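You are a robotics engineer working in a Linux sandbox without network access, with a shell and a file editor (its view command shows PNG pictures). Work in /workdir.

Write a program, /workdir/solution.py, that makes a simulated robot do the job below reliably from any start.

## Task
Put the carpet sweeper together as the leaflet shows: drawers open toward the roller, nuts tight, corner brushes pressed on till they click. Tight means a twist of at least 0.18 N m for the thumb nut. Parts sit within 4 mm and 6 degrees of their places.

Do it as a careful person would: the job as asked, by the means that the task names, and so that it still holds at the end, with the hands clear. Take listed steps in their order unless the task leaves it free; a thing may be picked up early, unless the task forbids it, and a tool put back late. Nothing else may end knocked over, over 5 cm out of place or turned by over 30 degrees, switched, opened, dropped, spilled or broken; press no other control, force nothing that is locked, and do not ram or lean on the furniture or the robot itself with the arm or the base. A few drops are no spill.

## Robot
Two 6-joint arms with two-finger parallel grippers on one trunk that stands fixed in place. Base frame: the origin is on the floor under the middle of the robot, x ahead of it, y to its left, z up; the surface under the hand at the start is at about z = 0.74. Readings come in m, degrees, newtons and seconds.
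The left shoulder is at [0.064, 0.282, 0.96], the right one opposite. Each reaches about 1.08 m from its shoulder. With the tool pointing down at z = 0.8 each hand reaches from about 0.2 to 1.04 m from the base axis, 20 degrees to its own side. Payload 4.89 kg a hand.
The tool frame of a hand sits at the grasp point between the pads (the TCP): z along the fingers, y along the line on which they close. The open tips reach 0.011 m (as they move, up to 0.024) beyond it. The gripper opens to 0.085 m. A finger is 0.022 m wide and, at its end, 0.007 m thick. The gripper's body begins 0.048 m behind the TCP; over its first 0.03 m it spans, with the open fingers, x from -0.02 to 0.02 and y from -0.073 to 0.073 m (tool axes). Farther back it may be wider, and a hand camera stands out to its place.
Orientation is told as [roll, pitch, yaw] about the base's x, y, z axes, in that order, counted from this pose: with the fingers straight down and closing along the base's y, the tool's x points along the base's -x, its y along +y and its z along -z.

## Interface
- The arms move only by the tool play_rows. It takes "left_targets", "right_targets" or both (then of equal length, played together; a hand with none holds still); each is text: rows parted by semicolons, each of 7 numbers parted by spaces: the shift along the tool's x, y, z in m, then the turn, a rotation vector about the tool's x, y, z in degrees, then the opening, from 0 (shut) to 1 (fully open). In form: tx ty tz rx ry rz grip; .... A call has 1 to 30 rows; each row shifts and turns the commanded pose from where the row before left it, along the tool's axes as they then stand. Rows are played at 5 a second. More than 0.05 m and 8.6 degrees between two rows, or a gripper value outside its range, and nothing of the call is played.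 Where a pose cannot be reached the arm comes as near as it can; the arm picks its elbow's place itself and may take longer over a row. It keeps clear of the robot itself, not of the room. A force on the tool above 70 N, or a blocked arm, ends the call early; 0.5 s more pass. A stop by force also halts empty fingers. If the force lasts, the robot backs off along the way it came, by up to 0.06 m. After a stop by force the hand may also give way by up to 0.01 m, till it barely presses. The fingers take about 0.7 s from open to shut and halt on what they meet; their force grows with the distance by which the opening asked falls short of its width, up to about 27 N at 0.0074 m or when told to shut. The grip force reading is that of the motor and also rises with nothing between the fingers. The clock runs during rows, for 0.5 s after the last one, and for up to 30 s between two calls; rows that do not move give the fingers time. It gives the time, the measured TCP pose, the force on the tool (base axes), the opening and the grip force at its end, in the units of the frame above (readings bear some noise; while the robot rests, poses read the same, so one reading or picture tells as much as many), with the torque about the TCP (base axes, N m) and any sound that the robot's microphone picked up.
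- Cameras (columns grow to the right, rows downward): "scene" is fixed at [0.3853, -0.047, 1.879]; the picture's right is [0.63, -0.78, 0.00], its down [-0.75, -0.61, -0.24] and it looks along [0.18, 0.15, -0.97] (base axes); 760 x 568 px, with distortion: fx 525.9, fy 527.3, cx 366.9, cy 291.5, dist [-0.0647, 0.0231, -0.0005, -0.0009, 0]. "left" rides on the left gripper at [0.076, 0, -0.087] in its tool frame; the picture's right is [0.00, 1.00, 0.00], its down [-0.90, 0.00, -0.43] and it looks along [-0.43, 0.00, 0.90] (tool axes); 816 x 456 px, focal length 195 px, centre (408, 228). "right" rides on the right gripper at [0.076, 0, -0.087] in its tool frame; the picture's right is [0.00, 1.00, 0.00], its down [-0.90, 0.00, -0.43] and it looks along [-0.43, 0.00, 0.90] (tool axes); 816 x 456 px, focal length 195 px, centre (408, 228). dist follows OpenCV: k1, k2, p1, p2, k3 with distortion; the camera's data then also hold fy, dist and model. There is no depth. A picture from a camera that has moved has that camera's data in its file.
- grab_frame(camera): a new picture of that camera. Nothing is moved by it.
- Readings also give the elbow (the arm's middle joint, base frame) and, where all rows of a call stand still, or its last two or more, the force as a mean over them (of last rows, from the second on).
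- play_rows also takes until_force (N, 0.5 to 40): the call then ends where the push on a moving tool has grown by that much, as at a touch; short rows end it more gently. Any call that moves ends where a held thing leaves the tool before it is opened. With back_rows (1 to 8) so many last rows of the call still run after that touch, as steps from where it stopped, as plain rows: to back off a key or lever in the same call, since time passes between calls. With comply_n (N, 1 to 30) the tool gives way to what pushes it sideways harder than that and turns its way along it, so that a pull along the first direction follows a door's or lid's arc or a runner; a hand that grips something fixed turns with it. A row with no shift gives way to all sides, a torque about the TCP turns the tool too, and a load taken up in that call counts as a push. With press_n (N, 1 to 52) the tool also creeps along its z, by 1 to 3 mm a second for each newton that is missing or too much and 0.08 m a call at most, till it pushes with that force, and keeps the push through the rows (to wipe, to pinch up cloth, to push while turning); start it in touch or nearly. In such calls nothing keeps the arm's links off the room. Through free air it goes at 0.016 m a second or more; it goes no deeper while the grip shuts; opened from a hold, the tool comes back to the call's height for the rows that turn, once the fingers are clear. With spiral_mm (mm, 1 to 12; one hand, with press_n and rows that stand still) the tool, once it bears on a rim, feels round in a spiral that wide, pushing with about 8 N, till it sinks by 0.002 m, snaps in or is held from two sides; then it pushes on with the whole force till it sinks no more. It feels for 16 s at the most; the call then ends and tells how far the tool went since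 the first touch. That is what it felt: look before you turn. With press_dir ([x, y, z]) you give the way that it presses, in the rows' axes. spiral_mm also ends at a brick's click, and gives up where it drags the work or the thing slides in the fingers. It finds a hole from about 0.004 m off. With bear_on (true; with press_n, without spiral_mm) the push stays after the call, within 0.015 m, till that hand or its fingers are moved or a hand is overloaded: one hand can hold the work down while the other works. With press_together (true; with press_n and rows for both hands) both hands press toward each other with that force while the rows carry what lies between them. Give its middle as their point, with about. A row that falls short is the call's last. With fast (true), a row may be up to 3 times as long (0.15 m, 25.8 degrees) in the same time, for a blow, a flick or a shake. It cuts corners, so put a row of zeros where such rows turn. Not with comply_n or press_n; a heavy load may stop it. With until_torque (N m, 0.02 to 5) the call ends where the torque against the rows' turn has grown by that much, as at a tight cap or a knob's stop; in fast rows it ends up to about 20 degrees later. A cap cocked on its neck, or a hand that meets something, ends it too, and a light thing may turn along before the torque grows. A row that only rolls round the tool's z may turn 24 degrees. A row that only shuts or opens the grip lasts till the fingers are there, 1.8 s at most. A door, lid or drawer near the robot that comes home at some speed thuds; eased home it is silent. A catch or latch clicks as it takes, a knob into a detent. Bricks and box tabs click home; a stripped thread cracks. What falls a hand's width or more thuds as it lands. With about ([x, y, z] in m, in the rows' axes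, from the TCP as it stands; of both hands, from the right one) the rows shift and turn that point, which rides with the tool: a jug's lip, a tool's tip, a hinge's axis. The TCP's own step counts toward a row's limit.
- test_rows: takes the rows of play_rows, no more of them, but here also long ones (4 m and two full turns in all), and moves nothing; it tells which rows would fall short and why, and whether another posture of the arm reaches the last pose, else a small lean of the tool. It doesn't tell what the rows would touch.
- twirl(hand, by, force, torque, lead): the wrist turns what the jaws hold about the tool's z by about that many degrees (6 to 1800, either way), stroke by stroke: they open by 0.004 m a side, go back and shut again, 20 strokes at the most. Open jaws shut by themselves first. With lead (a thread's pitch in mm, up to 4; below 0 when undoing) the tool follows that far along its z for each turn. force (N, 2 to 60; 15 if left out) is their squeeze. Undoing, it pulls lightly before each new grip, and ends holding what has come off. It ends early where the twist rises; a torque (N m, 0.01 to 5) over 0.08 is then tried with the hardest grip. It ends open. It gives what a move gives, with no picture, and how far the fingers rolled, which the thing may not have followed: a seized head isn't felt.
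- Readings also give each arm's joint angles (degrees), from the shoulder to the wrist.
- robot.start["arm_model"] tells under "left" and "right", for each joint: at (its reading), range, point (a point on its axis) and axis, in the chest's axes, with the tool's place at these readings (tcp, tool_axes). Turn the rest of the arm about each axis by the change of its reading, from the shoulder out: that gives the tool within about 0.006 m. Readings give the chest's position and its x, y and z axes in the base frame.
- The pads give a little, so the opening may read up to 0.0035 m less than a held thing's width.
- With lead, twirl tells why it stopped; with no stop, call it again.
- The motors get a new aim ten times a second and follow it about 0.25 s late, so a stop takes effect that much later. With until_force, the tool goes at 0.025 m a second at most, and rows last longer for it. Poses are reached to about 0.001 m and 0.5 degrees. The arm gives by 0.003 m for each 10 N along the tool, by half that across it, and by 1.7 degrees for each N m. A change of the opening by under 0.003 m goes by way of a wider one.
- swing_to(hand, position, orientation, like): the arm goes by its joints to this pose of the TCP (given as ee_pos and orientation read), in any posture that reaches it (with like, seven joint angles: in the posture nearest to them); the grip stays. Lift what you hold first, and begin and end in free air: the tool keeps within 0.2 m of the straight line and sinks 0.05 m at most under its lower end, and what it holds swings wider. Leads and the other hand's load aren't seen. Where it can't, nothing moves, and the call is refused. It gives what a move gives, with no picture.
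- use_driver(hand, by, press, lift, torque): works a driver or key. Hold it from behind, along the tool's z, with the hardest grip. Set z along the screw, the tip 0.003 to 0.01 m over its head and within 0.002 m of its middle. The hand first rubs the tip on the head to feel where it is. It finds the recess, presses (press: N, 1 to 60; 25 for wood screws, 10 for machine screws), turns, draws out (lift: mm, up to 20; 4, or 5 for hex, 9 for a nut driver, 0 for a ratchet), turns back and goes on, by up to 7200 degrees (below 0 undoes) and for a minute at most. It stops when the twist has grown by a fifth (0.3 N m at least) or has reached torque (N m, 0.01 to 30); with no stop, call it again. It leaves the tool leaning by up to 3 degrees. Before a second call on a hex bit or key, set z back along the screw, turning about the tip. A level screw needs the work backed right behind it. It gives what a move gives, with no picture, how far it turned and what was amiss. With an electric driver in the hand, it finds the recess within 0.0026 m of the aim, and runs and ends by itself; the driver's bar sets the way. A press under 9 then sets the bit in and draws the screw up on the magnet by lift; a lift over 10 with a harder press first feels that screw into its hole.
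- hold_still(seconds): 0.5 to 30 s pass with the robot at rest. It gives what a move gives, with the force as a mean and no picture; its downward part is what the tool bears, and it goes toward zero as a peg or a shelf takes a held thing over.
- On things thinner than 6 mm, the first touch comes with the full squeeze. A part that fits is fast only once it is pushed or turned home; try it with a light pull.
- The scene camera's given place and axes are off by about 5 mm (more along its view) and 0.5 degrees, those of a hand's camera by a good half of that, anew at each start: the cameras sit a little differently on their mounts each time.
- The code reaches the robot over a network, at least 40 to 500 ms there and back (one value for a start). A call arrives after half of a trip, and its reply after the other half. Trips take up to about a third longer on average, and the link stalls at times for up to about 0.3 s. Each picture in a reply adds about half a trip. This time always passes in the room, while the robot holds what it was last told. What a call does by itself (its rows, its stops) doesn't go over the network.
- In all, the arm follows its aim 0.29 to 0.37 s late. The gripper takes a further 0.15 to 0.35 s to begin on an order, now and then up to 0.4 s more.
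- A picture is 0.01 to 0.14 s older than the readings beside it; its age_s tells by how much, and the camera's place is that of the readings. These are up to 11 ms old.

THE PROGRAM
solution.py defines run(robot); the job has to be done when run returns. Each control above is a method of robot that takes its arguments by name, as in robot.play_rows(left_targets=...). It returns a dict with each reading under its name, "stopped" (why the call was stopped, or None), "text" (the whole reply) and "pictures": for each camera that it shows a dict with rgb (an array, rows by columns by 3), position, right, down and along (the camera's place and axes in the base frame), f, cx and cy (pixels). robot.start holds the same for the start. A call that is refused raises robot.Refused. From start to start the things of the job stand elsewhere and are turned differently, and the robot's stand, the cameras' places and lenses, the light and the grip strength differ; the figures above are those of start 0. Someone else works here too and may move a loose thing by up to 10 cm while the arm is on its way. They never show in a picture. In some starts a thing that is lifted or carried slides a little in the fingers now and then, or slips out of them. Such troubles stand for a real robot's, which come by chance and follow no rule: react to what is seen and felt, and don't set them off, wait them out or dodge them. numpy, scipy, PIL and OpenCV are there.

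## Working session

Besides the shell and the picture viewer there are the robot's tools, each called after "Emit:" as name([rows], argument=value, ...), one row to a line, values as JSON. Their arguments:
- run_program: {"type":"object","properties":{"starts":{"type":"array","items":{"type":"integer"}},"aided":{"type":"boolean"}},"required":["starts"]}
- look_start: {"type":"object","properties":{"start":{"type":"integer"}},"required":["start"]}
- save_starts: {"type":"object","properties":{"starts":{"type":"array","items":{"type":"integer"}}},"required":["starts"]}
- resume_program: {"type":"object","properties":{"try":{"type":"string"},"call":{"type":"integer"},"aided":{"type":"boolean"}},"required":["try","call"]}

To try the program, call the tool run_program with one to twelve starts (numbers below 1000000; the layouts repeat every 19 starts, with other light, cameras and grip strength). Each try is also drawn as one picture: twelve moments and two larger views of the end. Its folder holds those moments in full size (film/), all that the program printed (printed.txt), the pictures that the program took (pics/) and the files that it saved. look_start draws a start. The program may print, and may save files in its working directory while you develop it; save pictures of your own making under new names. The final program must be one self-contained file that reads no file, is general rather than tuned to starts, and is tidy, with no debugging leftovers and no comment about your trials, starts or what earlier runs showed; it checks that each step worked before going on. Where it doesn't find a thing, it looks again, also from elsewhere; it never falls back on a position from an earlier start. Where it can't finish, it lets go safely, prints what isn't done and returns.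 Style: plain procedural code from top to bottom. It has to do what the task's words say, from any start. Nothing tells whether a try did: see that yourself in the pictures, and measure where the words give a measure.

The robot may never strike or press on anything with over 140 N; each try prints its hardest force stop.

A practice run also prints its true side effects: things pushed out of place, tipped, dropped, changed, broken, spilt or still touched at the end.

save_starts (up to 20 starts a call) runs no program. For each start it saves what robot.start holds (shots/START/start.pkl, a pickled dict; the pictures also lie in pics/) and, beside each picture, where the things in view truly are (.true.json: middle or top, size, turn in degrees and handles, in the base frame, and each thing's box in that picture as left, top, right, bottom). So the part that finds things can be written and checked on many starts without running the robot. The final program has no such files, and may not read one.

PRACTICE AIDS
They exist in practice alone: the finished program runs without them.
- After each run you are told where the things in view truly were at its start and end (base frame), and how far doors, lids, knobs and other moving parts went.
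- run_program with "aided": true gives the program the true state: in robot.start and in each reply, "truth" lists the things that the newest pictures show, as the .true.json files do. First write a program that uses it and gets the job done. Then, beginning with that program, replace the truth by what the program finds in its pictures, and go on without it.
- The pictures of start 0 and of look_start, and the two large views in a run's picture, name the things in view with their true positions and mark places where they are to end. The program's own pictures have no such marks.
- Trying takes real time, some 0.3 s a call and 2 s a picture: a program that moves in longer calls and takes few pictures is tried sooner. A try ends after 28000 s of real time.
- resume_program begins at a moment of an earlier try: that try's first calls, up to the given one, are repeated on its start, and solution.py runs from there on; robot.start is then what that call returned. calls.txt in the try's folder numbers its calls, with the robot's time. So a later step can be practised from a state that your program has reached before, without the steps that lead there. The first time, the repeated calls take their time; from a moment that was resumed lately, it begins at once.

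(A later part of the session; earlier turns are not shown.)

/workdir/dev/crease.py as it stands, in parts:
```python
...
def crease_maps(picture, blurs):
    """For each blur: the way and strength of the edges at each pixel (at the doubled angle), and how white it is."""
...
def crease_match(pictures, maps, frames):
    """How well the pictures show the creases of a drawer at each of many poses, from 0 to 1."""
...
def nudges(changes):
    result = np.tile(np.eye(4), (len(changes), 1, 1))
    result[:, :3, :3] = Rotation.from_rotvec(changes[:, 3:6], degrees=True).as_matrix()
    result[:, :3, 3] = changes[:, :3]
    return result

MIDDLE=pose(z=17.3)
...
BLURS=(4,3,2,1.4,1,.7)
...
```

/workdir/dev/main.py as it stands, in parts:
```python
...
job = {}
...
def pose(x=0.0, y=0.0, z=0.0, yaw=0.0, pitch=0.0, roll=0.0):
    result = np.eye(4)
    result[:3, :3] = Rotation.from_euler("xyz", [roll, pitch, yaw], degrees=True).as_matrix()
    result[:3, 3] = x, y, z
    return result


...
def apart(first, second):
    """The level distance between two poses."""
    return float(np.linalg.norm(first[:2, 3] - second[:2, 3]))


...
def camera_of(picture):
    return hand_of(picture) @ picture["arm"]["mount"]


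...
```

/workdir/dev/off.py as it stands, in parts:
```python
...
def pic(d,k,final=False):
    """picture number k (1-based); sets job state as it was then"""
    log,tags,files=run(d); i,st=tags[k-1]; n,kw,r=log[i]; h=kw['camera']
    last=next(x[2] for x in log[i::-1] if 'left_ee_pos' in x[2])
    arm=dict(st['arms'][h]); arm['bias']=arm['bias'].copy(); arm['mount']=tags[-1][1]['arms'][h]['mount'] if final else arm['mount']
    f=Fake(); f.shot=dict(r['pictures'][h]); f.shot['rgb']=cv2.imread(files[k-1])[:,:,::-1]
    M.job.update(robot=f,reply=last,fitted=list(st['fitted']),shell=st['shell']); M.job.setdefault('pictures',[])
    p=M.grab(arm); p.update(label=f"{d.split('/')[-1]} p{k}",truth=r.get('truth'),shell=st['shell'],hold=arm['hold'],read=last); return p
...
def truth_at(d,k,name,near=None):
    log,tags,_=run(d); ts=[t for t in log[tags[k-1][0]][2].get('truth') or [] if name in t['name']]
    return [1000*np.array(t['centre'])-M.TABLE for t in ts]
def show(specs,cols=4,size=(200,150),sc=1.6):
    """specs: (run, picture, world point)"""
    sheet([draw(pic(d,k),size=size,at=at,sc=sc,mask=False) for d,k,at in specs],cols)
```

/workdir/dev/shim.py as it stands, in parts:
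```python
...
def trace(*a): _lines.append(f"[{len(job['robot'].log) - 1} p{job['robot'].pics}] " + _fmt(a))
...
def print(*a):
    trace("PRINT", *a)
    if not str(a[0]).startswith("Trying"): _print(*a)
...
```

```bash
cd /workdir; cat src/50_task.py; cat dev/crease.py
```

```text
# ---------------------------------------------------------------- choosing a hand and a grip

def effort(arm, frame):
    """How awkward a pose of the hand is; infinite if it or the way down to it is out of reach."""
    if lean_of(frame) > 52:
        return np.inf
    far = max(stretch(arm, frame), stretch(arm, at_height(frame, 150)))
    turn = abs(wrist_turn(arm, frame))
    if far > REACH or turn > WRIST_RANGE:
        return np.inf
    crowding = max(330 - np.hypot(*place(frame, [0, 0, 242])[:2]), 0)
    return (turn / 90) ** 2 + lean_of(frame) / 6 + (far / REACH) ** 8 + (crowding / 15) ** 2


def hindrance(name, part):
    """A function that tells how much speaks against a pose of the hand on a part.

    That is: grips like it that have failed, and at a round or fallen part what lies under the fingers and the hand.
    """
    marked = np.zeros((0, 3))
    if name not in PARTS or not LOOKS[name]["repeat"]:
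        grid = table_grid(part[:3, 3], 160, 10)
        marked = grid[clutter(job["pictures"][-1 if name in PARTS else -3:], grid) > 0]
    gap = HANDLING[name]["take"] / 2

    def against(hand):
        x, y, _ = abs(place(np.linalg.inv(hand), marked)).T
        at_fingers = np.sum((x < 16) & (y > gap) & (y < gap + 26))
        x, y, z = place(np.linalg.inv(hand), marked + [0, 0, 42]).T
        at_body = np.sum((z > 45) & (x > -105) & (x < 30) & (abs(y) < 70))
        failures = sum(apart(hand, grip) < 6 and abs(hand[:3, 1] @ grip[:3, 1]) > 0.85 for grip in job["failed_grips"])
        return at_fingers / 15 + at_body / 30 + 20 * failures
    return against


def best_turn(arm, turns, frame, grasp, against=lambda hand: 0):
    """The least effort with which the hand can hold a part at this pose, and the part's turn for it."""
    costs = [effort(arm, frame @ turn @ grasp) for turn in turns]
    costs = [cost + against(frame @ turn @ grasp) if np.isfinite(cost) else cost for cost, turn in zip(costs, turns)]
    return min(costs), turns[int(np.argmin(costs))]


def ways_to_take(name, part, against=lambda hand: 0):
    """The ways in which a part can be taken: each with its cost, the arm, the grasp and the part's pose turned for it."""
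    rules, ways = HANDLING[name], []
    deeper = np.clip(part[2, 3], 0, rules.get("spare", 0))
    for arm in job["arms"]:
        for grasp in (raised(grasp, -deeper) for grasp in rules["grasps"]):
            cost, turn = best_turn(arm, rules["turns"], part, grasp, against)
            cost += (apart(grasp, rules["grasps"][0]) > 20) + 16 * abs(grasp[2, 1])
            ways.append(dict(cost=cost, name=name, arm=arm, grasp=grasp, part=part @ turn))
    return [way for way in ways if np.isfinite(way["cost"])]


def best_way(takings, target, against=lambda hand: 0):
    """The easiest of those ways that lead on to a target, with the part's turn there, or None."""
    ways = []
    for way in takings:
        rules = HANDLING[way["name"]]
        cost, turn = best_turn(way["arm"], rules.get("last_turns", rules["turns"]), target, way["grasp"], against)
        ways.append({**way, "cost": way["cost"] + cost, "turn": turn, "target": target @ turn})
    return min((way for way in ways if np.isfinite(way["cost"])), key=lambda way: way["cost"], default=None)


def free_room(pictures, grid):
    """How far around each cell of a grid the table is seen to be bare."""
    return CELL * cv2.distanceTransform(np.pad(1 - clutter(pictures, grid), 1), cv2.DIST_L2, 5)[1:-1, 1:-1]


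def free_spots(arm, kind):
    """Poses on the bare table, near the shell, at which a part can be left."""
    grid = table_grid(np.array([600, 0]), 330, 0)
    roomiest = np.unravel_index(free_room(job["overview"], grid).argmax(), grid.shape[:2])
    room = free_room([look_at(arm, pose(*grid[roomiest]), 330)], grid)[::6, ::6]
    needed = np.linalg.norm(PARTS[kind]["bulk"][:, :2], axis=1).max() + 45
    spots = grid[::6, ::6][room > min(needed, room.max() - 12)]
    spots = sorted(spots, key=lambda spot: np.linalg.norm(spot - job["shell"][:3, 3]))[:20:2]
    return [pose(*spot[:2], LOOKS[kind]["rests"][-1], yaw) for spot in spots for yaw in (0, 90, -90)]


def stopover(kind, takings, slot=None):
    """The easiest way for a part to a spot on the table from which it can be taken on to the slot, if one is given."""
    ways = []
    for spot in free_spots(nearest_arm(takings[0]["part"]), kind) if takings else []:
        way = best_way(takings, spot, hindrance(takings[0]["name"], spot))
        onward = {"cost": 0} if slot is None else best_way(ways_to_take(kind, spot), job["shell"] @ slot)
        if way and onward:
            ways.append({**way, "cost": way["cost"] + onward["cost"]})
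    if not ways:
        raise Trouble(f"no hand can take the {kind} to its place")
    return min(ways, key=lambda way: way["cost"])


def plan(kind, part):
    """The next move for a loose part: into the farthest slot that one hand can take it to.

    If there is none, the part goes to a spot from which the other hand can take it on.
    For a wheel, which might roll away there, one that is already in the shell makes room instead.
    """
    shell, takings = job["shell"], ways_to_take(kind, part, hindrance(kind, part))
    slots = sorted(open_slots(kind), key=lambda slot: -apart(shell @ slot, part))
    for slot in slots:
        way = best_way(takings, shell @ slot)
        if way:
            return {**way, "slot": slot}
    for source in (slot for name, slot in job["fitted"] if name == kind == "wheel"):
        way = best_way(ways_to_take(kind, shell @ source), shell @ slots[0])
        if way and best_way(takings, shell @ source):
            return {**way, "slot": slots[0], "source": source}
    return stopover(kind, takings, slots[0])


# ---------------------------------------------------------------- taking and carrying

def fit_in_hand(picture, hold, spans):
    """The held part's pose in the hand, where it can only have slid along the pads."""
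    hand, name = hand_of(picture), hold["name"]
    leeway = [2, 0.3, 5, 10 if name == "brush" else 0, 8, 0.2]
    return within(hand, fit([picture], IN_HAND.get(name, name), hand @ hold["seen"], leeway, spans))


def grip(arm, name, part, grasp, in_view):
    """Closes the fingers on a part and notes how it sits in the hand. One in plain view is checked on the way down."""
    rules = HANDLING[name]
    make_room_for(arm)
    arm["opening"] = rules["take"]
    travel(arm, at_height(part @ grasp, max(CLEAR_HEIGHT, (part @ grasp)[2, 3] + 40)))
    blocked = feel_to(arm, raised(part @ grasp, 28)) > 2.5
    part = confirm(grab(arm), name, part) if in_view else part
    job["failed_grips"].append(part @ grasp)
    if blocked or feel_to(arm, part @ grasp) > (2.5 if in_view else 6):
        raise Trouble(f"the fingers met something on the way to the {name}")
    width = set_opening(arm, rules.get("squeeze", 0))
    trace("width", width)  #D
    if not (abs(width - rules["width"]) < 2.5 if name in PARTS else width > 5):
        raise Trouble(f"the fingers didn't get hold of the {name}")
    job["failed_grips"].pop()
    picture = grab(arm)
    hand, held = hand_of(picture), np.linalg.inv(grasp)
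    held[[0, 2], 3] = within(hand, confirm(picture, name, part, 0.45) if in_view else part)[[0, 2], 3]
    hold = dict(name=name, origin=hand @ held, grasp=grasp, part=held, seen=held, width=width, dropped=False)
    hold["seen"] = fit_in_hand(picture, hold, (3, 2, 1.5, 1.5)) if in_view else held
    trace("held", change_between(np.linalg.inv(grasp), hold["part"]), change_between(hold["part"], hold["seen"]))  #D
    arm["hold"] = hold


def pick_up(way, in_view):
    """Grips a part and lifts it clear of all other things."""
    arm = way["arm"]
    note("plan", way["name"], numbers(way["part"]), arm["name"], numbers(way["part"] @ way["grasp"])[3:], numbers(way["target"] @ way["grasp"]), "source" if "source" in way else "" if "slot" in way else "spot")  #D
    grip(arm, way["name"], way["part"], way["grasp"], in_view)
    job["fitted"] = [(kind, slot) for kind, slot in job["fitted"] if slot is not way.get("source")]
    for key in "leads", "suspects":
        job[key] = [other for other in job[key] if apart(other, way["part"]) > 20]
    if feel_to(arm, raised(arm["aim"], 15), force=15) < -3 and still_held(arm):
        raise Trouble(f"the {way['name']} is caught on something")
    check_hold(arm)
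    carry(arm, aloft(arm, arm["hold"]["origin"]))


def still_held(arm):
    hold = arm["hold"]
    return bool(hold) and not hold["dropped"] and read_opening(arm) > max(hold["width"] - 6, arm["opening"] + 0.8)


def check_hold(arm):
    if not still_held(arm):
        raise Trouble(f"the {arm['hold']['name']} slipped out of the fingers")


def watch_hold(arm):
    """Takes a picture, notes any sliding of the held part, and returns the picture with that part masked."""
    check_hold(arm)
    hold, picture = arm["hold"], grab(arm)
    hand, name = hand_of(picture), IN_HAND.get(hold["name"], hold["name"])
    fits = [fit_in_hand(picture, hold, spans) for spans in ((4, 3, 2, 1.5, 1.5), (12, 8, 5, 3, 2, 1.5, 1.5))]
    before, *shares = (agreement([picture], name, hand @ frame) for frame in [hold["seen"]] + fits)
    seen = fits[int(np.argmax(shares))]
    shifts = leverage(edges(picture, name, hand @ seen, 2), hand @ seen) @ change_between(hold["seen"], seen)
    trace("in hand", name, change_between(hold["seen"], seen), np.sqrt(np.mean(shifts ** 2)), before, *shares, read_opening(arm))  #D
    if max(shares) > max(before + 0.07, 0.65) and np.mean(shifts ** 2) > 0.8 ** 2:
        note("slid", hold["name"], change_between(hold["seen"], seen))  #D
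        hold["part"], hold["seen"] = seen @ within(hold["seen"], hold["part"]), seen
    return masked(picture, [place(hand @ hold["part"], HANDLING[hold["name"]]["bulk"])])


def hand_for(arm, target):
    """The hand's pose that puts the held part at the target."""
    return target @ np.linalg.inv(arm["hold"]["part"])


def aloft(arm, target):
    """The hand's pose that holds the part over the target, high enough to pass over all other things."""
    hold, hand = arm["hold"], hand_for(arm, target)
    sits = hold["part"], np.linalg.inv(hold["grasp"])
    bottom = min(place(hand @ sit, HANDLING[hold["name"]]["bulk"])[:, 2].min() for sit in sits)
    return raised(hand, max(CARRYING_HEIGHT - bottom, 25))


def carry(arm, goal):
    travel(arm, goal, goal[2, 3])


def let_go(arm):
    """Opens the fingers a little and draws them straight up."""
    set_opening(arm, min(FULL_OPENING, max(HANDLING[arm["hold"]["name"]]["leave"], read_opening(arm) + 8)))
    arm["hold"] = None
    move(arm, raised(arm["aim"], 30), at_height(arm["aim"], max(CLEAR_HEIGHT, arm["aim"][2, 3] + 30)), stride=15)


def set_down(arm, target):
    """Sets the held part down by touch where it is to wait."""
    if apart(arm["aim"], hand_for(arm, target)) > 3:
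        carry(arm, aloft(arm, target))
    check_hold(arm)
    for _ in range(2):
        short = feel_to(arm, raised(hand_for(arm, target), 12), force=6)
        if short < 2.5 or not still_held(arm):
            break
    if short < 2.5:
        feel_to(arm, raised(hand_for(arm, target), -12), stride=2)
    trace("set down", change_between(target, read_pose(arm) @ arm["hold"]["part"]))  #D
    let_go(arm)


# ---------------------------------------------------------------- fitting the parts

def look_into_shell(arm, seat):
    """Carries the held part to where the camera looks into the shell, and brings the shell's pose up to date."""
    over = aloft(arm, job["shell"] @ seat)
    way = job["shell"][:2, 3] - (over @ CAMERA_MOUNT)[:2, 3]
    views = [pose(*share * way, 15) @ over for share in (0.8, 0.6, 0.4, 0.2)]
    view = next((view for view in views if stretch(arm, view) < REACH and abs(wrist_turn(arm, view)) < WRIST_RANGE + 5), over)
    travel(arm, view, over[2, 3])
    track_shell(watch_hold(arm))


def lower_once(arm, target):
    """Lowers the held part till it meets something, and eases it down a chamfer. Returns how far it stays short.

    Fingertips that reach below the part come down on the work first; it has that far to sink when it is let go.
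    """
    kind = arm["hold"]["name"]
    entry, (low, high) = PARTS[kind]["entry"], PARTS[kind]["chamfer"]
    feel_to(arm, raised(hand_for(arm, target), entry))
    watch_hold(arm)
    if np.linalg.norm(change_between(raised(hand_for(arm, target), entry), arm["aim"])) > 1.5:
        feel_to(arm, raised(hand_for(arm, target), entry))
    target = raised(target, max(arm["hold"]["part"][2, 3] + tip_reach(arm["hold"]["width"]), 0))
    gap = feel_to(arm, raised(hand_for(arm, target), -5), stride=1.5) - 5
    note("lowered", kind, change_between(target, read_pose(arm) @ arm["hold"]["part"]), job["clicked"])  #D
    progress = 1
    while low <= gap < high and progress > 0.5 and still_held(arm) and not job["clicked"]:
        bear_down(arm, 5.5 if kind == "brush" else 8)
        progress = gap - (arm["aim"] - hand_for(arm, target))[2, 3]
        gap -= progress
        note("eased", kind, change_between(target, read_pose(arm) @ arm["hold"]["part"]), job["clicked"])  #D
    return gap


def lower_into(arm, seat):
    """Lowers the held part into its seat; where it stays short, lifts it and tries close by."""
    kind = arm["hold"]["name"]
    around = [0.9 * turn[:2, 0] for turn in ANY_TURNS[::6] + ANY_TURNS[3::6]]
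    for attempt, shift in enumerate([(0, 0)] * 2 + around):
        if attempt % 6 == 0:
            look_into_shell(arm, seat)
            carry(arm, aloft(arm, job["shell"] @ seat))
        job["clicked"] = False
        gap = lower_once(arm, job["shell"] @ seat @ pose(*shift))
        if (kind == "brush" and job["clicked"]) or (still_held(arm) and -2.5 < gap < PARTS[kind]["chamfer"][0]):
            return
        move(arm, raised(arm["aim"], max(PARTS[kind]["entry"] - gap, 3)), stride=10)
    raise Trouble(f"the {kind} doesn't go into its place")


def tighten(arm, seat):
    """Runs the nut down its stud till the twist reaches its goal twice running."""
    centre = (arm["aim"] @ arm["hold"]["part"])[:2, 3]
    lowest = at_height(pose(*centre, 0, numbers(arm["aim"])[3]), (seat @ arm["hold"]["grasp"])[2, 3])
    turns, stops = 0, 0
    for _ in range(9):
        job["reply"] = reply = job["robot"].twirl(hand=arm["name"], by=720, lead=1.0, torque=0.25)
        arm["aim"], arm["opening"] = read_pose(arm), read_opening(arm)
        note("twirl", reply["stopped"], reply.get("fingers rolled"), change_between(lowest, arm["aim"]))  #D
        turns += reply.get("fingers rolled", 0) / 360
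        stops = stops + 1 if "torque asked" in (reply["stopped"] or "") else 0
        move(arm, raised(lowest, max(6 - turns, 1.5)))
        if stops == 2:
            break
    if stops < 2 or turns < 4:
        raise DeadEnd("a nut doesn't run down its stud and get tight")


def press_home(arm, seat):
    """Presses a brush that sits on its peg down with the shut fingertips, till it clicks."""
    touching = at_height(pose(*seat[:3, 3], numbers(arm["aim"])[3], numbers(arm["aim"])[4]), seat[2, 3] + 21.6 + tip_reach(0))
    set_opening(arm, 0)
    for force in 9, 18:
        feel_to(arm, raised(touching, 10))
        gap = feel_to(arm, raised(touching, -8), stride=1.5, force=force) - 8
        note("pressed", gap, job["clicked"])  #D
        if job["clicked"]:
            break
    move(arm, at_height(arm["aim"], CLEAR_HEIGHT), stride=15)
    set_opening(arm, FULL_OPENING)
    if not job["clicked"] and abs(gap) > 1:
        raise DeadEnd("a brush doesn't click onto its peg")


def is_seated(arm, kind, slot):
    """Looks whether a part lies in its slot."""
    picture = look_at(arm, raised(job["shell"] @ pose(*slot[:2, 3] * 0.8), RIM), 185)
    track_shell(masked(picture, [place(job["shell"] @ slot, PARTS[kind]["bulk"])]))
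    target, name = job["shell"] @ slot, IN_SHELL.get(kind, kind)
    seen = fit([picture], name, target, [2, 2, 0, 0, 0, 2 if LOOKS[kind]["repeat"] else 0], (3, 2, 1.5, 1.5))
    note("seated", kind, change_between(target, seen), agreement([picture], name, seen))  #D
    return agreement([picture], name, seen) > 0.4


def fit_one(kind, part, in_view):
    """Brings a part one step on: into a slot, or to a stopover."""
    way = plan(kind, facing_right_way(part) if kind == "drawer" else part)
    arm = way["arm"]
    pick_up(way, in_view and "source" not in way)
    if "slot" not in way:
        set_down(arm, way["target"])
        job["suspects" if kind == "wheel" else "leads"].insert(0, way["target"])
        return
    lower_into(arm, way["slot"] @ way["turn"])
    seat = job["shell"] @ way["slot"]
    if kind == "nut":
        tighten(arm, seat)
    let_go(arm)
    if kind == "brush" and not job["clicked"]:
        press_home(arm, seat)
    job["fitted"].append((kind, way["slot"]))
    if not is_seated(arm, kind, way["slot"]):
        job["fitted"].pop()
        job["suspects"].append(seat)
        raise (DeadEnd if kind in ("nut", "brush") else Trouble)(f"the {kind} isn't seen in its place")


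# ---------------------------------------------------------------- when something goes wrong

def clear_hands():
    """Puts back what a hand still holds and draws both hands clear of the work."""
    for arm in job["arms"]:
        if still_held(arm):
            job["suspects"].append(arm["hold"]["origin"])
            try:
                set_down(arm, arm["hold"]["origin"])
            except Trouble:
                feel_to(arm, at_height(arm["aim"], 25 if still_held(arm) else arm["aim"][2, 3]))
        if arm["hold"]:
            lost_at = arm["aim"] @ arm["hold"]["part"]
            job["suspects"] += [lost_at, job["shell"]] if 60 < apart(lost_at, job["shell"]) < 260 else [lost_at]
            let_go(arm)
        if arm["aim"][2, 3] < CLEAR_HEIGHT - 5:
            set_opening(arm, min(FULL_OPENING, max(arm["opening"], read_opening(arm) + 10)))
            move(arm, at_height(arm["aim"], CLEAR_HEIGHT), stride=15)


def way_to_stand(wheel):
    """The easiest way to stand a lying wheel in an open slot, or None."""
    takings = ways_to_take("lying wheel", wheel, hindrance("lying wheel", wheel))
    ways = [best_way(takings, raised(job["shell"] @ slot, 12)) for slot in open_slots("wheel")]
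    return min((way for way in ways if way and way["cost"] < 32), key=lambda way: way["cost"], default=None)


def rescue(kind, near):
    """Looks for a part that lies awry near a place, and brings it one step on toward lying as it should."""
    part = look_for_stray(kind, near)
    if part is None:
        return
    job["suspects"] = [part]
    if kind == "wheel" and lean_of(part) < 35:
        fit_one(kind, part, in_view=False)
        return
    way = way_to_stand(part) if kind == "wheel" else None
    way = way or stopover(kind, ways_to_take("fallen " + kind, part, hindrance("fallen " + kind, part)))
    pick_up(way, in_view=False)
    set_down(way["arm"], way["target"])
    job["suspects"] = [way["target"]]


# ---------------------------------------------------------------- the whole job

def take_a_step(kind):
    """Sees first to places at which a part may lie awry, then to the loose parts, and searches when none is known."""
    if job["suspects"]:
        rescue(kind, job["suspects"].pop(0))
    elif job["leads"]:
        part = locate(kind, job["leads"].pop(0))
        if part is not None:
            fit_one(kind, part, in_view=True)
    else:
        search_again(kind)


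def fit_all(kind):
    job.update(leads=leads_for(kind), suspects=[], failed_grips=[], searches=0)
    troubles = 0
    for _ in range(45):
        if not open_slots(kind):
            return
        try:
            take_a_step(kind)
        except Trouble as trouble:
            troubles += 1
            if troubles > 9 or isinstance(trouble, DeadEnd):
                raise
            print(f"Trying again: {trouble}.")
            clear_hands()
            revisit_shell()
            if troubles > 1 and not job["suspects"]:
                job["suspects"], job["leads"] = job["leads"][:1], job["leads"][1:]
    raise DeadEnd(f"the {kind} keeps going astray")


def run(robot):
    job.update(robot=robot, reply=robot.start, fitted=[], suspects=[], pictures=[], surveys=0, clicked=False)
    job["arms"] = [new_arm("left", 1), new_arm("right", -1)]
    try:
        search_shell()
        for kind in PARTS:
            fit_all(kind)
    except (Trouble, robot.Refused) as trouble:
        print(f"Stopped: {trouble}.")
    try:
        clear_hands()
        for arm in job["arms"]:
            park(arm)
    except (Trouble, robot.Refused) as trouble:
        print(f"The hands aren't parked: {trouble}.")
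    missing = [f"{len(open_slots(kind))} x {kind}" for kind in PARTS if open_slots(kind)]
    print("Not fitted: " + ", ".join(missing) if missing else "The sweeper is put together.")
from off import *
from main import *
W=float(os.environ.get('W',2.5))
SHAPE = box(both(82.75), both(26.85), (0, 34.9))
HOLLOW = box(both(82.75-W), (-26.85, 26.85-W), (0, 34.9-W))


def lines_of(corners):
    """Points about 12 mm apart on the edges of a box, each with the edge's direction."""
    rows = []
    for first in corners:
        for side in corners - first:
            if np.count_nonzero(side) == 1 and side.sum() > 0:
                count = int(side.sum() / 18) + 1
                rows += [[*(first + side * (index + 0.5) / count), *np.sign(side)] for index in range(count)]
    return np.array(rows)


CREASES = np.float32([[*row, *corners[0], *corners[-1], corners is HOLLOW] for corners in (SHAPE, HOLLOW) for row in lines_of(corners) if not (row[3] and row[1] < 0 and row[2] == 0)]
                     + [[*row, *SHAPE[0], *SHAPE[-1], 0] for row in lines_of(box(both(24.3), both(3.7), [48])) if row[3]])
SKIN = np.float32(np.vstack([box((-70, -25, 25, 70), (-18, 0, 18), [34]), box((-70, -25, 25, 70), [26], [12])]))


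def crease_maps(picture, blurs):
    """For each blur: the way and strength of the edges at each pixel (at the doubled angle), and how white it is."""
    image = picture["image"]
    across, down = slopes_of(image.min(2))
    white = (image.min(2) > 0.5) & (np.ptp(image, axis=2) < 0.25 * image.max(2))
    near_white = cv2.dilate(np.float32(white), np.ones((5, 5)))
    ways = np.dstack([across ** 2 - down ** 2, 2 * across * down]) * (near_white / (across ** 2 + down ** 2 + EPS ** 2))[..., None]
    return [np.dstack([cv2.GaussianBlur(ways, (0, 0), blur), white, picture["free"]]).astype(np.float32) for blur in blurs]

EPS=0.015
def crease_match(pictures, maps, frames):
    """How well the pictures show the creases of a drawer at each of many poses, from 0 to 1."""
    marks = np.zeros((4, len(frames)))
    for picture, layers in zip(pictures, maps):
        views = np.float32(np.linalg.inv(camera_of(picture)) @ frames)
        axes, origins = views[:, :3, :3].transpose(0, 2, 1), views[:, None, :3, 3]
        seen = np.vstack([CREASES[:, :3], SKIN]) @ axes + origins
        flat = seen[..., :2] / np.maximum(seen[..., 2:], 1)
        found = sample(layers, picture["f"] * flat + picture["centre"])
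        lines, skin = found[:, :len(CREASES)], found[:, len(CREASES):]
        ways = CREASES[:, 3:6] @ axes
        x, y = (ways[..., :2] - flat[:, :len(CREASES)] * ways[..., 2:]).transpose(2, 0, 1)
        strength = -(lines[..., 0] * (x * x - y * y) + lines[..., 1] * 2 * x * y) / (x * x + y * y + 1e-6)
        sight = -origins @ views[:, :3, :3] - CREASES[:, :3] + 1e-3
        exits = (np.where(sight > 0, CREASES[:, 9:12], CREASES[:, 6:9]) - CREASES[:, :3]) / sight
        x_exit, y_exit, z_exit = exits.transpose(2, 0, 1)
        first = np.minimum(np.minimum(x_exit, y_exit), z_exit)
        through_opening = (y_exit == first) & (sight[..., 1] < 0) | (z_exit == first) & (sight[..., 2] < 0)
        shown = np.where(CREASES[:, 12], through_opening, first < 1e-4)
        weight = shown * lines[..., 3] * np.hypot(x, y)
        marks += [(weight * strength).sum(1), weight.sum(1), (skin[..., 2] * skin[..., 3]).sum(1), skin[..., 3].sum(1)]
    return marks[0] / (marks[1] + 20) * (marks[2] / (marks[3] + 1)) ** 2


def nudges(changes):
    result = np.tile(np.eye(4), (len(changes), 1, 1))
    result[:, :3, :3] = Rotation.from_rotvec(changes[:, 3:6], degrees=True).as_matrix()
    result[:, :3, 3] = changes[:, :3]
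    return result

MIDDLE=pose(z=17.3)
FLIPS=np.array([pose(),pose(yaw=180),pose(roll=180),pose(pitch=180)])
BLURS=(4,3,2,1.4,1,.7)
def evolve(pictures, maps, frames, rounds, chance):
    """Keeps the best of many poses and varies them, round by round. Gives the marks and poses kept, the best first."""
    for level, kept, count in rounds:
        own = frames @ np.linalg.inv(MIDDLE)
        marks = np.concatenate([crease_match(pictures, [layers[level] for layers in maps], some) for some in np.array_split(own, len(own) // 1000 + 1)])
        marks *= (own[:, 2, :3] @ SHAPE.T + own[:, 2, 3:]).min(1) > -4
        order = np.argsort(-marks)
        niches = np.round(np.c_[frames[order, :2, 3] / 30, frames[order, 2, 1:3] * 3, frames[order, :2, 0]])
        order = order[np.sort(np.unique(niches, axis=0, return_index=True)[1])[:kept]]
        changes = chance.normal(size=(count, 6)) * [4, 1.5, 2, 3.5, 1, 0.8] * BLURS[level] * chance.uniform(0.1, 1, (count, 1))
        changes[::4] = np.outer(chance.normal(size=len(changes[::4])), [12, 0, 0, 0, 0, 0])
        frames = np.vstack([frames[order], chance.choice(frames[order], count) @ nudges(changes) @ chance.choice(FLIPS, count, p=[.7,.1,.1,.1])])
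    return marks[order], own[order]

def scattered(chance, count, spreads):
    return nudges(chance.uniform(-1, 1, (count, 6)) * spreads) @ nudges(np.outer(chance.uniform(-180, 180, count), [0, 0, 0, 1, 0, 0]))

def find_drawers(pictures, centre, radius):
    chance = np.random.default_rng(0)
    maps=[crease_maps(p,BLURS) for p in pictures]
    frames = pose(*centre[:2], 42) @ scattered(chance, 40000, [radius, radius, 25, 0, 0, 90])
    marks, frames = evolve(pictures, maps, frames, [(0, 600, 10000), (0, 400, 6000), (1, 300, 4000), (1, 300, 1)], chance)
    seeds = [f @ MIDDLE for _, _, f in distinct([(m, 'drawer', f) for m, f in zip(marks, frames)])[:4]]
    out=[]
    for seed in seeds:
        frames = np.vstack([[seed], pose(*seed[:3, 3], numbers(seed)[3]) @ scattered(chance, 4000, [25, 30, 20, 0, 6, 6])])
        marks, frames = evolve(pictures, maps, frames, [(level, 40 // (level + 1), 1200) for level in range(6) for _ in range(2)], chance)
        out.append((marks[0], frames[0]))
    return out, seeds
CASES=[('019_start20',29),('019_start26',28),('019_start36',35),('019_start23',28),('019_start34',36),('019_start19',28),('020_start41',29),('020_start41',32),('020_start48',60),('019_start35',63)]
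def one(a):
    import time
    d,k=a; P=[pic(d,j) for j in (k-2,k-1,k)]; c=place(hand_of(P[1]),[-76.3+27,0,86.7-225]); t0=time.time()
    T={tuple(t['centre']):t for p in P for t in p['truth'] if t['name']=='dust drawer'}
    T=[(1000*np.array(t['centre'])-TABLE,t['tilt']) for t in T.values()]
    F,seeds=find_drawers(P,c,160); out=f'{d} p{k} {time.time()-t0:.0f}s {len(seeds)} seeds:'
    cen=lambda f:place(f,[0,0,24])
    for t,tilt in T:
        if np.linalg.norm((t-c)[:2])>170: continue
        near=[(s,f) for s,f in F if np.linalg.norm(cen(f)-t)<45]
        out+=f' [z{t[2]:.0f} t{tilt} seed {min(np.linalg.norm((s[:3,3]-t)[:2]) for s in seeds):.0f}:'+''.join(f' {s:.2f} e{np.linalg.norm(cen(f)-t):.0f} t{lean_of(f):.0f};' for s,f in sorted(near,key=lambda x:-x[0])[:3])+']'
    out+=' false %.2f'%max([s for s,f in F if all(np.linalg.norm(cen(f)-t)>=45 for t,_ in T)]+[0])
    return out
if __name__=='__main__':
    from multiprocessing import Pool
    cv2.setNumThreads(1)
    with Pool(2) as p:
        for r in p.imap(one,CASES): print(r)
```

```bash
cd /workdir/dev; export OMP_NUM_THREADS=1; python3 -c "import scipy,numpy,cv2;print(scipy.__version__,numpy.__version__,cv2.__version__)"; cat off.py crv.py crz.py build.py exp4.py shim.py; W=3 python3 crease.py
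```

```text
1.16.1 2.3.5 4.12.0
"""offline helpers: load logged pictures (by the trace's p number) through main.grab"""
import sys,pickle,glob,numpy as np,cv2,os,json
sys.path.insert(0,'/workdir/dev')
import main as M
np.set_printoptions(precision=2,suppress=True,linewidth=200)
class Fake:
    def grab_frame(s,camera): return {'pictures':{camera:s.shot}}
_c={}
def run(d):
    d=d if d.startswith('/') else '/workdir/runs/'+d
    if d not in _c:
        log,tags=pickle.load(open(d+'/log.pkl','rb'))
        files=sorted(glob.glob(d+'/pics/*.png'),key=lambda f:int(os.path.basename(f).split('_')[0])); files=[f for f in files if not os.path.basename(f).startswith('000')]
        _c[d]=log,tags,files
    return _c[d]
def pic(d,k,final=False):
    """picture number k (1-based); sets job state as it was then"""
    log,tags,files=run(d); i,st=tags[k-1]; n,kw,r=log[i]; h=kw['camera']
    last=next(x[2] for x in log[i::-1] if 'left_ee_pos' in x[2])
    arm=dict(st['arms'][h]); arm['bias']=arm['bias'].copy(); arm['mount']=tags[-1][1]['arms'][h]['mount'] if final else arm['mount']
    f=Fake(); f.shot=dict(r['pictures'][h]); f.shot['rgb']=cv2.imread(files[k-1])[:,:,::-1]
    M.job.update(robot=f,reply=last,fitted=list(st['fitted']),shell=st['shell']); M.job.setdefault('pictures',[])
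    p=M.grab(arm); p.update(label=f"{d.split('/')[-1]} p{k}",truth=r.get('truth'),shell=st['shell'],hold=arm['hold'],read=last); return p
def draw(p,items=(),crop=None,sc=2,mask=True,size=None,at=None,gain=.5):
    im=np.clip((p['image'][:,:,::-1]*gain)**.7*255,0,255).astype(np.uint8)
    im=cv2.resize(im,None,fx=sc,fy=sc,interpolation=cv2.INTER_CUBIC)
    if mask:
        cs,_=cv2.findContours(cv2.resize(np.uint8(p['free']),None,fx=sc,fy=sc,interpolation=cv2.INTER_NEAREST),cv2.RETR_LIST,cv2.CHAIN_APPROX_SIMPLE); cv2.drawContours(im,cs,-1,(255,0,255),1)
    c=None if at is None else M.project(p,np.array([at],float))[0][0]
    for kind,F in items:
        e=M.edges(p,kind,F,2)
        if len(e)==0: continue
        uv=M.project(p,e[:,:3])[0]; c=uv.mean(0) if c is None else c
        for (u,v),r in zip(uv,e):
            cv2.circle(im,(int((u+.5)*sc),int((v+.5)*sc)),1,(0,255,0) if r[7]>.1 and abs(r[6])<1.3 and r[8]>.15 else (255,255,0),-1)
    if size is not None:
        c=(408,228) if c is None else c
        x=int(np.clip(c[0]-size[0]/2,0,816-size[0])); y=int(np.clip(c[1]-size[1]/2,0,456-size[1])); crop=(x,y,x+size[0],y+size[1])
    if crop: im=im[int(crop[1]*sc):int(crop[3]*sc),int(crop[0]*sc):int(crop[2]*sc)]
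    im=np.ascontiguousarray(im); cv2.putText(im,p['label'],(3,12),0,.4,(255,255,255),1)
    return im
def sheet(ims,cols,out='/workdir/v/a.png'):
    h=max(i.shape[0] for i in ims); w=max(i.shape[1] for i in ims)
    W=np.zeros((h*((len(ims)+cols-1)//cols),w*cols,3),np.uint8)
    for k,i in enumerate(ims): W[(k//cols)*h:(k//cols)*h+i.shape[0],(k%cols)*w:(k%cols)*w+i.shape[1]]=i
    cv2.imwrite(out,W)
def truth_at(d,k,name,near=None):
    log,tags,_=run(d); ts=[t for t in log[tags[k-1][0]][2].get('truth') or [] if name in t['name']]
    return [1000*np.array(t['centre'])-M.TABLE for t in ts]
def show(specs,cols=4,size=(200,150),sc=1.6):
    """specs: (run, picture, world point)"""
    sheet([draw(pic(d,k),size=size,at=at,sc=sc,mask=False) for d,k,at in specs],cols)
from crease import *
def view(a):
    d,k=a; P=[pic(d,j) for j in (k-2,k-1,k)]; c=place(hand_of(P[1]),[-76.3+27,0,86.7-225])
    T=[(1000*np.array(t['centre'])-TABLE,t['tilt']) for t in P[1]['truth'] if t['name']=='dust drawer' and t['tilt']>5][0][0]
    F,_=find_drawers(P,c,160); s,f=max([x for x in F if np.linalg.norm(place(x[1],[0,0,24])-T)<45],key=lambda x:x[0])
    print(d,round(s,2),place(np.linalg.inv(f),T)-[0,0,24],numbers(f))
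    ims=[]
    for p in P[:2]:
        im=draw(p,sc=1.5,mask=False)
        for u,v in project(p,place(f,CREASES[:,:3]))[0]: cv2.circle(im,(int((u+.5)*1.5),int((v+.5)*1.5)),1,(0,200,0),-1)
        u,v=project(p,T[None])[0][0]*1.5; u=int(np.clip(u-150,0,1224-300)); v=int(np.clip(v-150,0,684-300)); ims.append(im[v:v+300,u:u+300])
    return np.vstack(ims)
if __name__=='__main__':
    from multiprocessing import Pool
    cv2.setNumThreads(1)
    with Pool(2) as p: sheet(p.map(view,[CASES[i] for i in map(int,sys.argv[1:])]),4)
from crease import *
def view(a):
    d,k=a; P=[pic(d,j) for j in (k-2,k-1,k)]; c=place(hand_of(P[1]),[-76.3+27,0,86.7-225])
    T=[(1000*np.array(t['centre'])-TABLE,t['tilt']) for t in P[1]['truth'] if t['name']=='dust drawer' and t['tilt']>5][0][0]
    F,_=find_drawers(P,c,160); s,f=max([x for x in F if np.linalg.norm(place(x[1],[0,0,24])-T)<45],key=lambda x:x[0])
    maps=[crease_maps(p,[.7])[0] for p in P]; out=f'{d} {s:.2f} err {np.round(place(f,[0,0,24])-T,1)}\n'
    ch=np.random.default_rng(1)
    for dz in (-12,-8,-4,0,4):
        g=pose(*(T-place(f,[0,0,24])+[0,0,dz]))@f@MIDDLE
        for sc in (1.5,1,1,.6,.6,.3):
            C=np.tile(g,(600,1,1))@nudges(ch.normal(size=(600,6))*[1,0,0,3,1,.7]*sc); C[:,:2,3]+=ch.normal(size=(600,2))*sc; C[:,2,3]=g[2,3]; C[0]=g
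            m=crease_match(P,maps,C@np.linalg.inv(MIDDLE)); g=C[m.argmax()]
        out+=f'  dz{dz}: {m.max():.3f} t{lean_of(g):.0f}'
    return out
if __name__=='__main__':
    from multiprocessing import Pool
    cv2.setNumThreads(1)
    with Pool(2) as p: print(*p.map(view,[CASES[i] for i in map(int,sys.argv[1:])]),sep='\n')
import sys,glob
mode=sys.argv[1] if len(sys.argv)>1 else 'dev'
src=''.join(open(f).read() for f in sorted(glob.glob('src/*.py')))
clean=''.join(l for l in src.splitlines(True) if not l.rstrip().endswith('#D'))
open('solution.py','w').write(clean if mode=='final' else src+''.join(open(f).read() for f in sys.argv[2:]+['dev/shim.py']))
open('dev/main.py','w').write(clean)


# ======== experiment: forced drops
_rng = None
_play = play
DROP_CHANCE = dict(drawer=.25, roller=.45, wheel=.25, plate=.25, nut=.35, brush=.35)
_drops = {}
def play(arm, rows, **options):
    hold = arm["hold"]
    if hold and not hold["dropped"] and "fuse" not in hold:
        k = hold["name"]
        go = _rng.random() < DROP_CHANCE.get(k, 0) and _drops.get(k, 0) < 1
        hold["fuse"] = int(_rng.integers(2, 22)) if go else None
    if hold and not hold["dropped"] and hold["fuse"] is not None and "press_n" not in options:
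        moving = len(rows) - 1
        descending = "until_force" in options and rows[0][2] > 0
        if descending or ("until_force" not in options and hold["fuse"] <= moving):
            n = 0 if descending else hold["fuse"] - 1
            rows = (list(rows) + [np.zeros(6)] * 6)[:n + 3] if not descending else [np.zeros(6)] * 3
            grips = [arm["opening"]] * n + [hold["width"] + 10] * 3
            text = "; ".join(" ".join(f"{v:.6f}" for v in [*row, g / FULL_OPENING]) for row, g in list(zip(rows, grips))[-30:])
            job["reply"] = job["robot"].play_rows(**{arm["name"] + "_targets": text})
            _drops[hold["name"]] = _drops.get(hold["name"], 0) + 1
            hold["dropped"] = True
            reply = _play(arm, [np.zeros(6)] * 2)
            note("FORCED", hold["name"], numbers(within(job["shell"], read_pose(arm)))[:4])
            return {**reply, "stopped": "the held thing left the tool"}
        if "until_force" not in options:
            hold["fuse"] -= moving
    return _play(arm, rows, **options)

_tighten = tighten
def tighten(arm, seat):
    if _drops.get("nut"): _tighten(arm, seat)
_is_seated = is_seated
def is_seated(arm, kind, slot): return _is_seated(arm, kind, slot) or (kind == "nut" and not _drops.get("nut"))
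_fit_all = fit_all
def fit_all(kind):
    global _rng
    if _rng is None: _rng = np.random.default_rng(int(job["shell"][0, 3] * 1000))
    try: _fit_all(kind)
    except Trouble as t:
        print(f"GAVE UP {kind}: {t}")
        clear_hands()


# ======== development shim (not part of the final program)
import pickle as _pickle, traceback as _tb
np.set_printoptions(precision=1, suppress=True, linewidth=200)
_run = run; _lines = []; _tags = []
def _fmt(a): return " ".join(f"{x:.2f}" if isinstance(x, (float, np.floating)) else " ".join(str(x).split()) for x in a)
def trace(*a): _lines.append(f"[{len(job['robot'].log) - 1} p{job['robot'].pics}] " + _fmt(a))
def note(*a): trace(*a)
_print = print
def print(*a):
    trace("PRINT", *a)
    if not str(a[0]).startswith("Trying"): _print(*a)
class _Rec:
    def __init__(s, r):
        s._r = r; s.start = r.start; s.Refused = r.Refused; s.log = [('start', {}, s._strip(r.start))]; s.pics = 0
    def _strip(s, d):
        d = dict(d)
        if 'pictures' in d: d['pictures'] = {k: {a: b for a, b in v.items() if a != 'rgb'} for k, v in d['pictures'].items()}
        return d
    def __getattr__(s, n):
        def f(**kw):
            r = getattr(s._r, n)(**kw); s.log.append((n, kw, s._strip(r)))
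            if n == 'grab_frame':
                s.pics += 1
                _tags.append((len(s.log) - 1, {'shell': job.get('shell'), 'fitted': list(job['fitted']), 'arms': {a['name']: {k: (dict(v) if isinstance(v, dict) else np.copy(v) if isinstance(v, np.ndarray) else v) for k, v in a.items()} for a in job['arms']}}))
            elif r.get('stopped') and 'as was asked' not in r['stopped']: trace('STOP', n, r['stopped'])
            if 'heard' in r.get('text', ''): trace('HEARD', [l for l in r['text'].split('\n') if 'heard' in l])
            return r
        return f
def run(robot):
    rec = _Rec(robot)
    try: _run(rec)
    except Exception: print(_tb.format_exc())
    finally:
        _pickle.dump((rec.log, _tags), open('log.pkl', 'wb')); open('trace.txt', 'w').write('\n'.join(_lines) + '\n')
019_start20 p29 13s 4 seeds: [z48 t89 seed 5: 0.60 e3 t89;] false 0.39
019_start26 p28 13s 4 seeds: [z36 t170 seed 2: 0.66 e7 t168;] false 0.42
019_start36 p35 15s 4 seeds: [z51 t133 seed 6: 0.58 e7 t129;] [z27 t0 seed 4: 0.70 e2 t1;] false 0.37
019_start23 p28 14s 4 seeds: [z45 t33 seed 5: 0.79 e2 t33;] false 0.38
019_start34 p36 14s 4 seeds: [z27 t0 seed 7: 0.78 e1 t4;] [z44 t33 seed 4: 0.75 e1 t35;] false 0.41
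019_start19 p28 15s 4 seeds: [z31 t17 seed 1: 0.71 e1 t14; 0.70 e0 t14;] false 0.31
020_start41 p29 15s 4 seeds: [z54 t54 seed 11: 0.70 e2 t55; 0.69 e2 t54;] false 0.41
020_start41 p32 15s 4 seeds: [z54 t54 seed 3: 0.70 e4 t54; 0.68 e5 t54;] false 0.38
020_start48 p60 14s 4 seeds: [z23 t151 seed 3: 0.66 e1 t141; 0.65 e1 t143; 0.37 e30 t85;] [z27 t0 seed 16: 0.65 e2 t1;] false 0.00
019_start35 p63 14s 4 seeds: [z36 t72 seed 11: 0.43 e3 t76;] [z27 t0 seed 3: 0.71 e4 t10;] false 0.45
```

```bash
cd /workdir/dev; export OMP_NUM_THREADS=1; cp crease.py crease1.py; python3 - <<'E'
s=open('crease.py').read()
s=s.replace("W=float(os.environ.get('W',2.5))","from scipy.optimize import differential_evolution\nW=float(os.environ.get('W',3))")
s=s.replace("""        out.append((marks[0], frames[0]))
    return out, seeds""","""        frame=frames[0]
        for level in (3,5):
            mark, frame = polish(pictures, [layers[level] for layers in maps], frame, np.array([8,8,8,14,4,3])*(1 if level<4 else .6))
        out.append((mark, frame))
    return out, seeds

def polish(pictures, maps, frame, leeway):
    def poses(changes):
        return frame @ MIDDLE @ nudges(np.atleast_2d(changes.T)) @ np.linalg.inv(MIDDLE)
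    best = differential_evolution(lambda changes: -crease_match(pictures, maps, poses(changes)), np.c_[-leeway, leeway],
                                  strategy="currenttobest1bin", recombination=0.95, popsize=20, maxiter=50, tol=0, seed=0, polish=False, x0=np.zeros(6), vectorized=True, updating="deferred")
    return -best.fun, poses(best.x)[0]
""")
open('crease.py','w').write(s)
E
python3 crease.py
```

```text
019_start20 p29 20s 4 seeds: [z48 t89 seed 5: 0.66 e1 t89;] false 0.44
019_start26 p28 20s 4 seeds: [z36 t170 seed 2: 0.68 e5 t167;] false 0.43
019_start36 p35 21s 4 seeds: [z51 t133 seed 6: 0.68 e1 t134;] [z27 t0 seed 4: 0.71 e1 t1;] false 0.38
019_start23 p28 23s 4 seeds: [z45 t33 seed 5: 0.79 e2 t33;] false 0.40
019_start34 p36 24s 4 seeds: [z27 t0 seed 7: 0.78 e1 t3;] [z44 t33 seed 4: 0.76 e0 t35;] false 0.42
019_start19 p28 23s 4 seeds: [z31 t17 seed 1: 0.71 e1 t14; 0.71 e1 t14;] false 0.32
020_start41 p29 22s 4 seeds: [z54 t54 seed 11: 0.74 e1 t55; 0.74 e1 t55;] false 0.43
020_start41 p32 22s 4 seeds: [z54 t54 seed 3: 0.75 e1 t54; 0.75 e1 t54;] false 0.38
020_start48 p60 23s 4 seeds: [z23 t151 seed 3: 0.69 e3 t144; 0.69 e3 t144; 0.38 e30 t85;] [z27 t0 seed 16: 0.65 e2 t1;] false 0.00
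019_start35 p63 24s 4 seeds: [z36 t72 seed 11: 0.45 e2 t75;] [z27 t0 seed 3: 0.71 e4 t10;] false 0.46
```

```bash
cd /workdir/dev; export OMP_NUM_THREADS=1; cat > crs.py <<'E'
from crease import *
import re
cases=[]
for d in sorted(glob.glob('/workdir/runs/019_*')):
    ks=sorted({int(m.group(1)) for m in re.finditer(r'p(\d+)\] stray\?',open(d+'/trace.txt').read())})
    cases+=[(os.path.basename(d),k) for k in ks if k>45][:2]
for d,k in cases[:14]:
    P=[pic(d,j) for j in (k-2,k-1,k)]
    maps=[crease_maps(p,BLURS) for p in P]; out=f'{d} {k}'
    for kind,slot in job['fitted']:
        if kind=='drawer':
            f=job['shell']@slot
            m,g=polish(P,[l[5] for l in maps],f,np.array([3,3,3,3,2,2.]))
            m2,g2=polish(P,[l[5] for l in maps],f@pose(yaw=180),np.array([3,3,3,3,2,2.]))
            out+=f' | d{apart(camera_of(P[1]),f):.0f} {m:.2f} {m2:.2f}'
    print(out,len(job['fitted']))
E
python3 crs.py; python3 - <<'E'
import sys; sys.path.insert(0,'/workdir/dev')
from off import *
show([('019_start20',28,truth_at('019_start20',28,'drawer')[0]),('020_start41',28,truth_at('020_start41',28,'drawer')[0]),('019_start26',27,truth_at('019_start26',27,'drawer')[0]),('020_start48',59,truth_at('020_start48',59,'drawer')[0])],cols=2,size=(260,200),sc=2)
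E
```

```text
019_start19 133 | d517 0.20 0.30 | d641 -0.00 0.01 12
019_start19 158 | d516 0.20 0.31 | d639 -0.00 0.02 12
019_start20 53 0
019_start20 60 0
019_start21 121 | d113 0.70 0.54 | d101 0.71 0.42 4
019_start21 125 | d138 0.66 0.57 | d137 0.65 0.32 4
019_start22 102 | d226 0.60 0.26 | d141 0.49 0.63 9
019_start22 105 | d307 0.36 0.16 | d268 0.42 0.44 9
019_start23 65 | d188 0.75 0.34 | d103 0.79 0.79 2
019_start23 68 | d280 0.57 0.26 | d209 0.36 0.54 2
019_start24 58 | d342 0.62 0.23 | d220 0.27 0.63 2
019_start24 90 | d107 0.73 0.54 | d100 0.59 0.26 5
019_start26 46 0
019_start26 51 0
```

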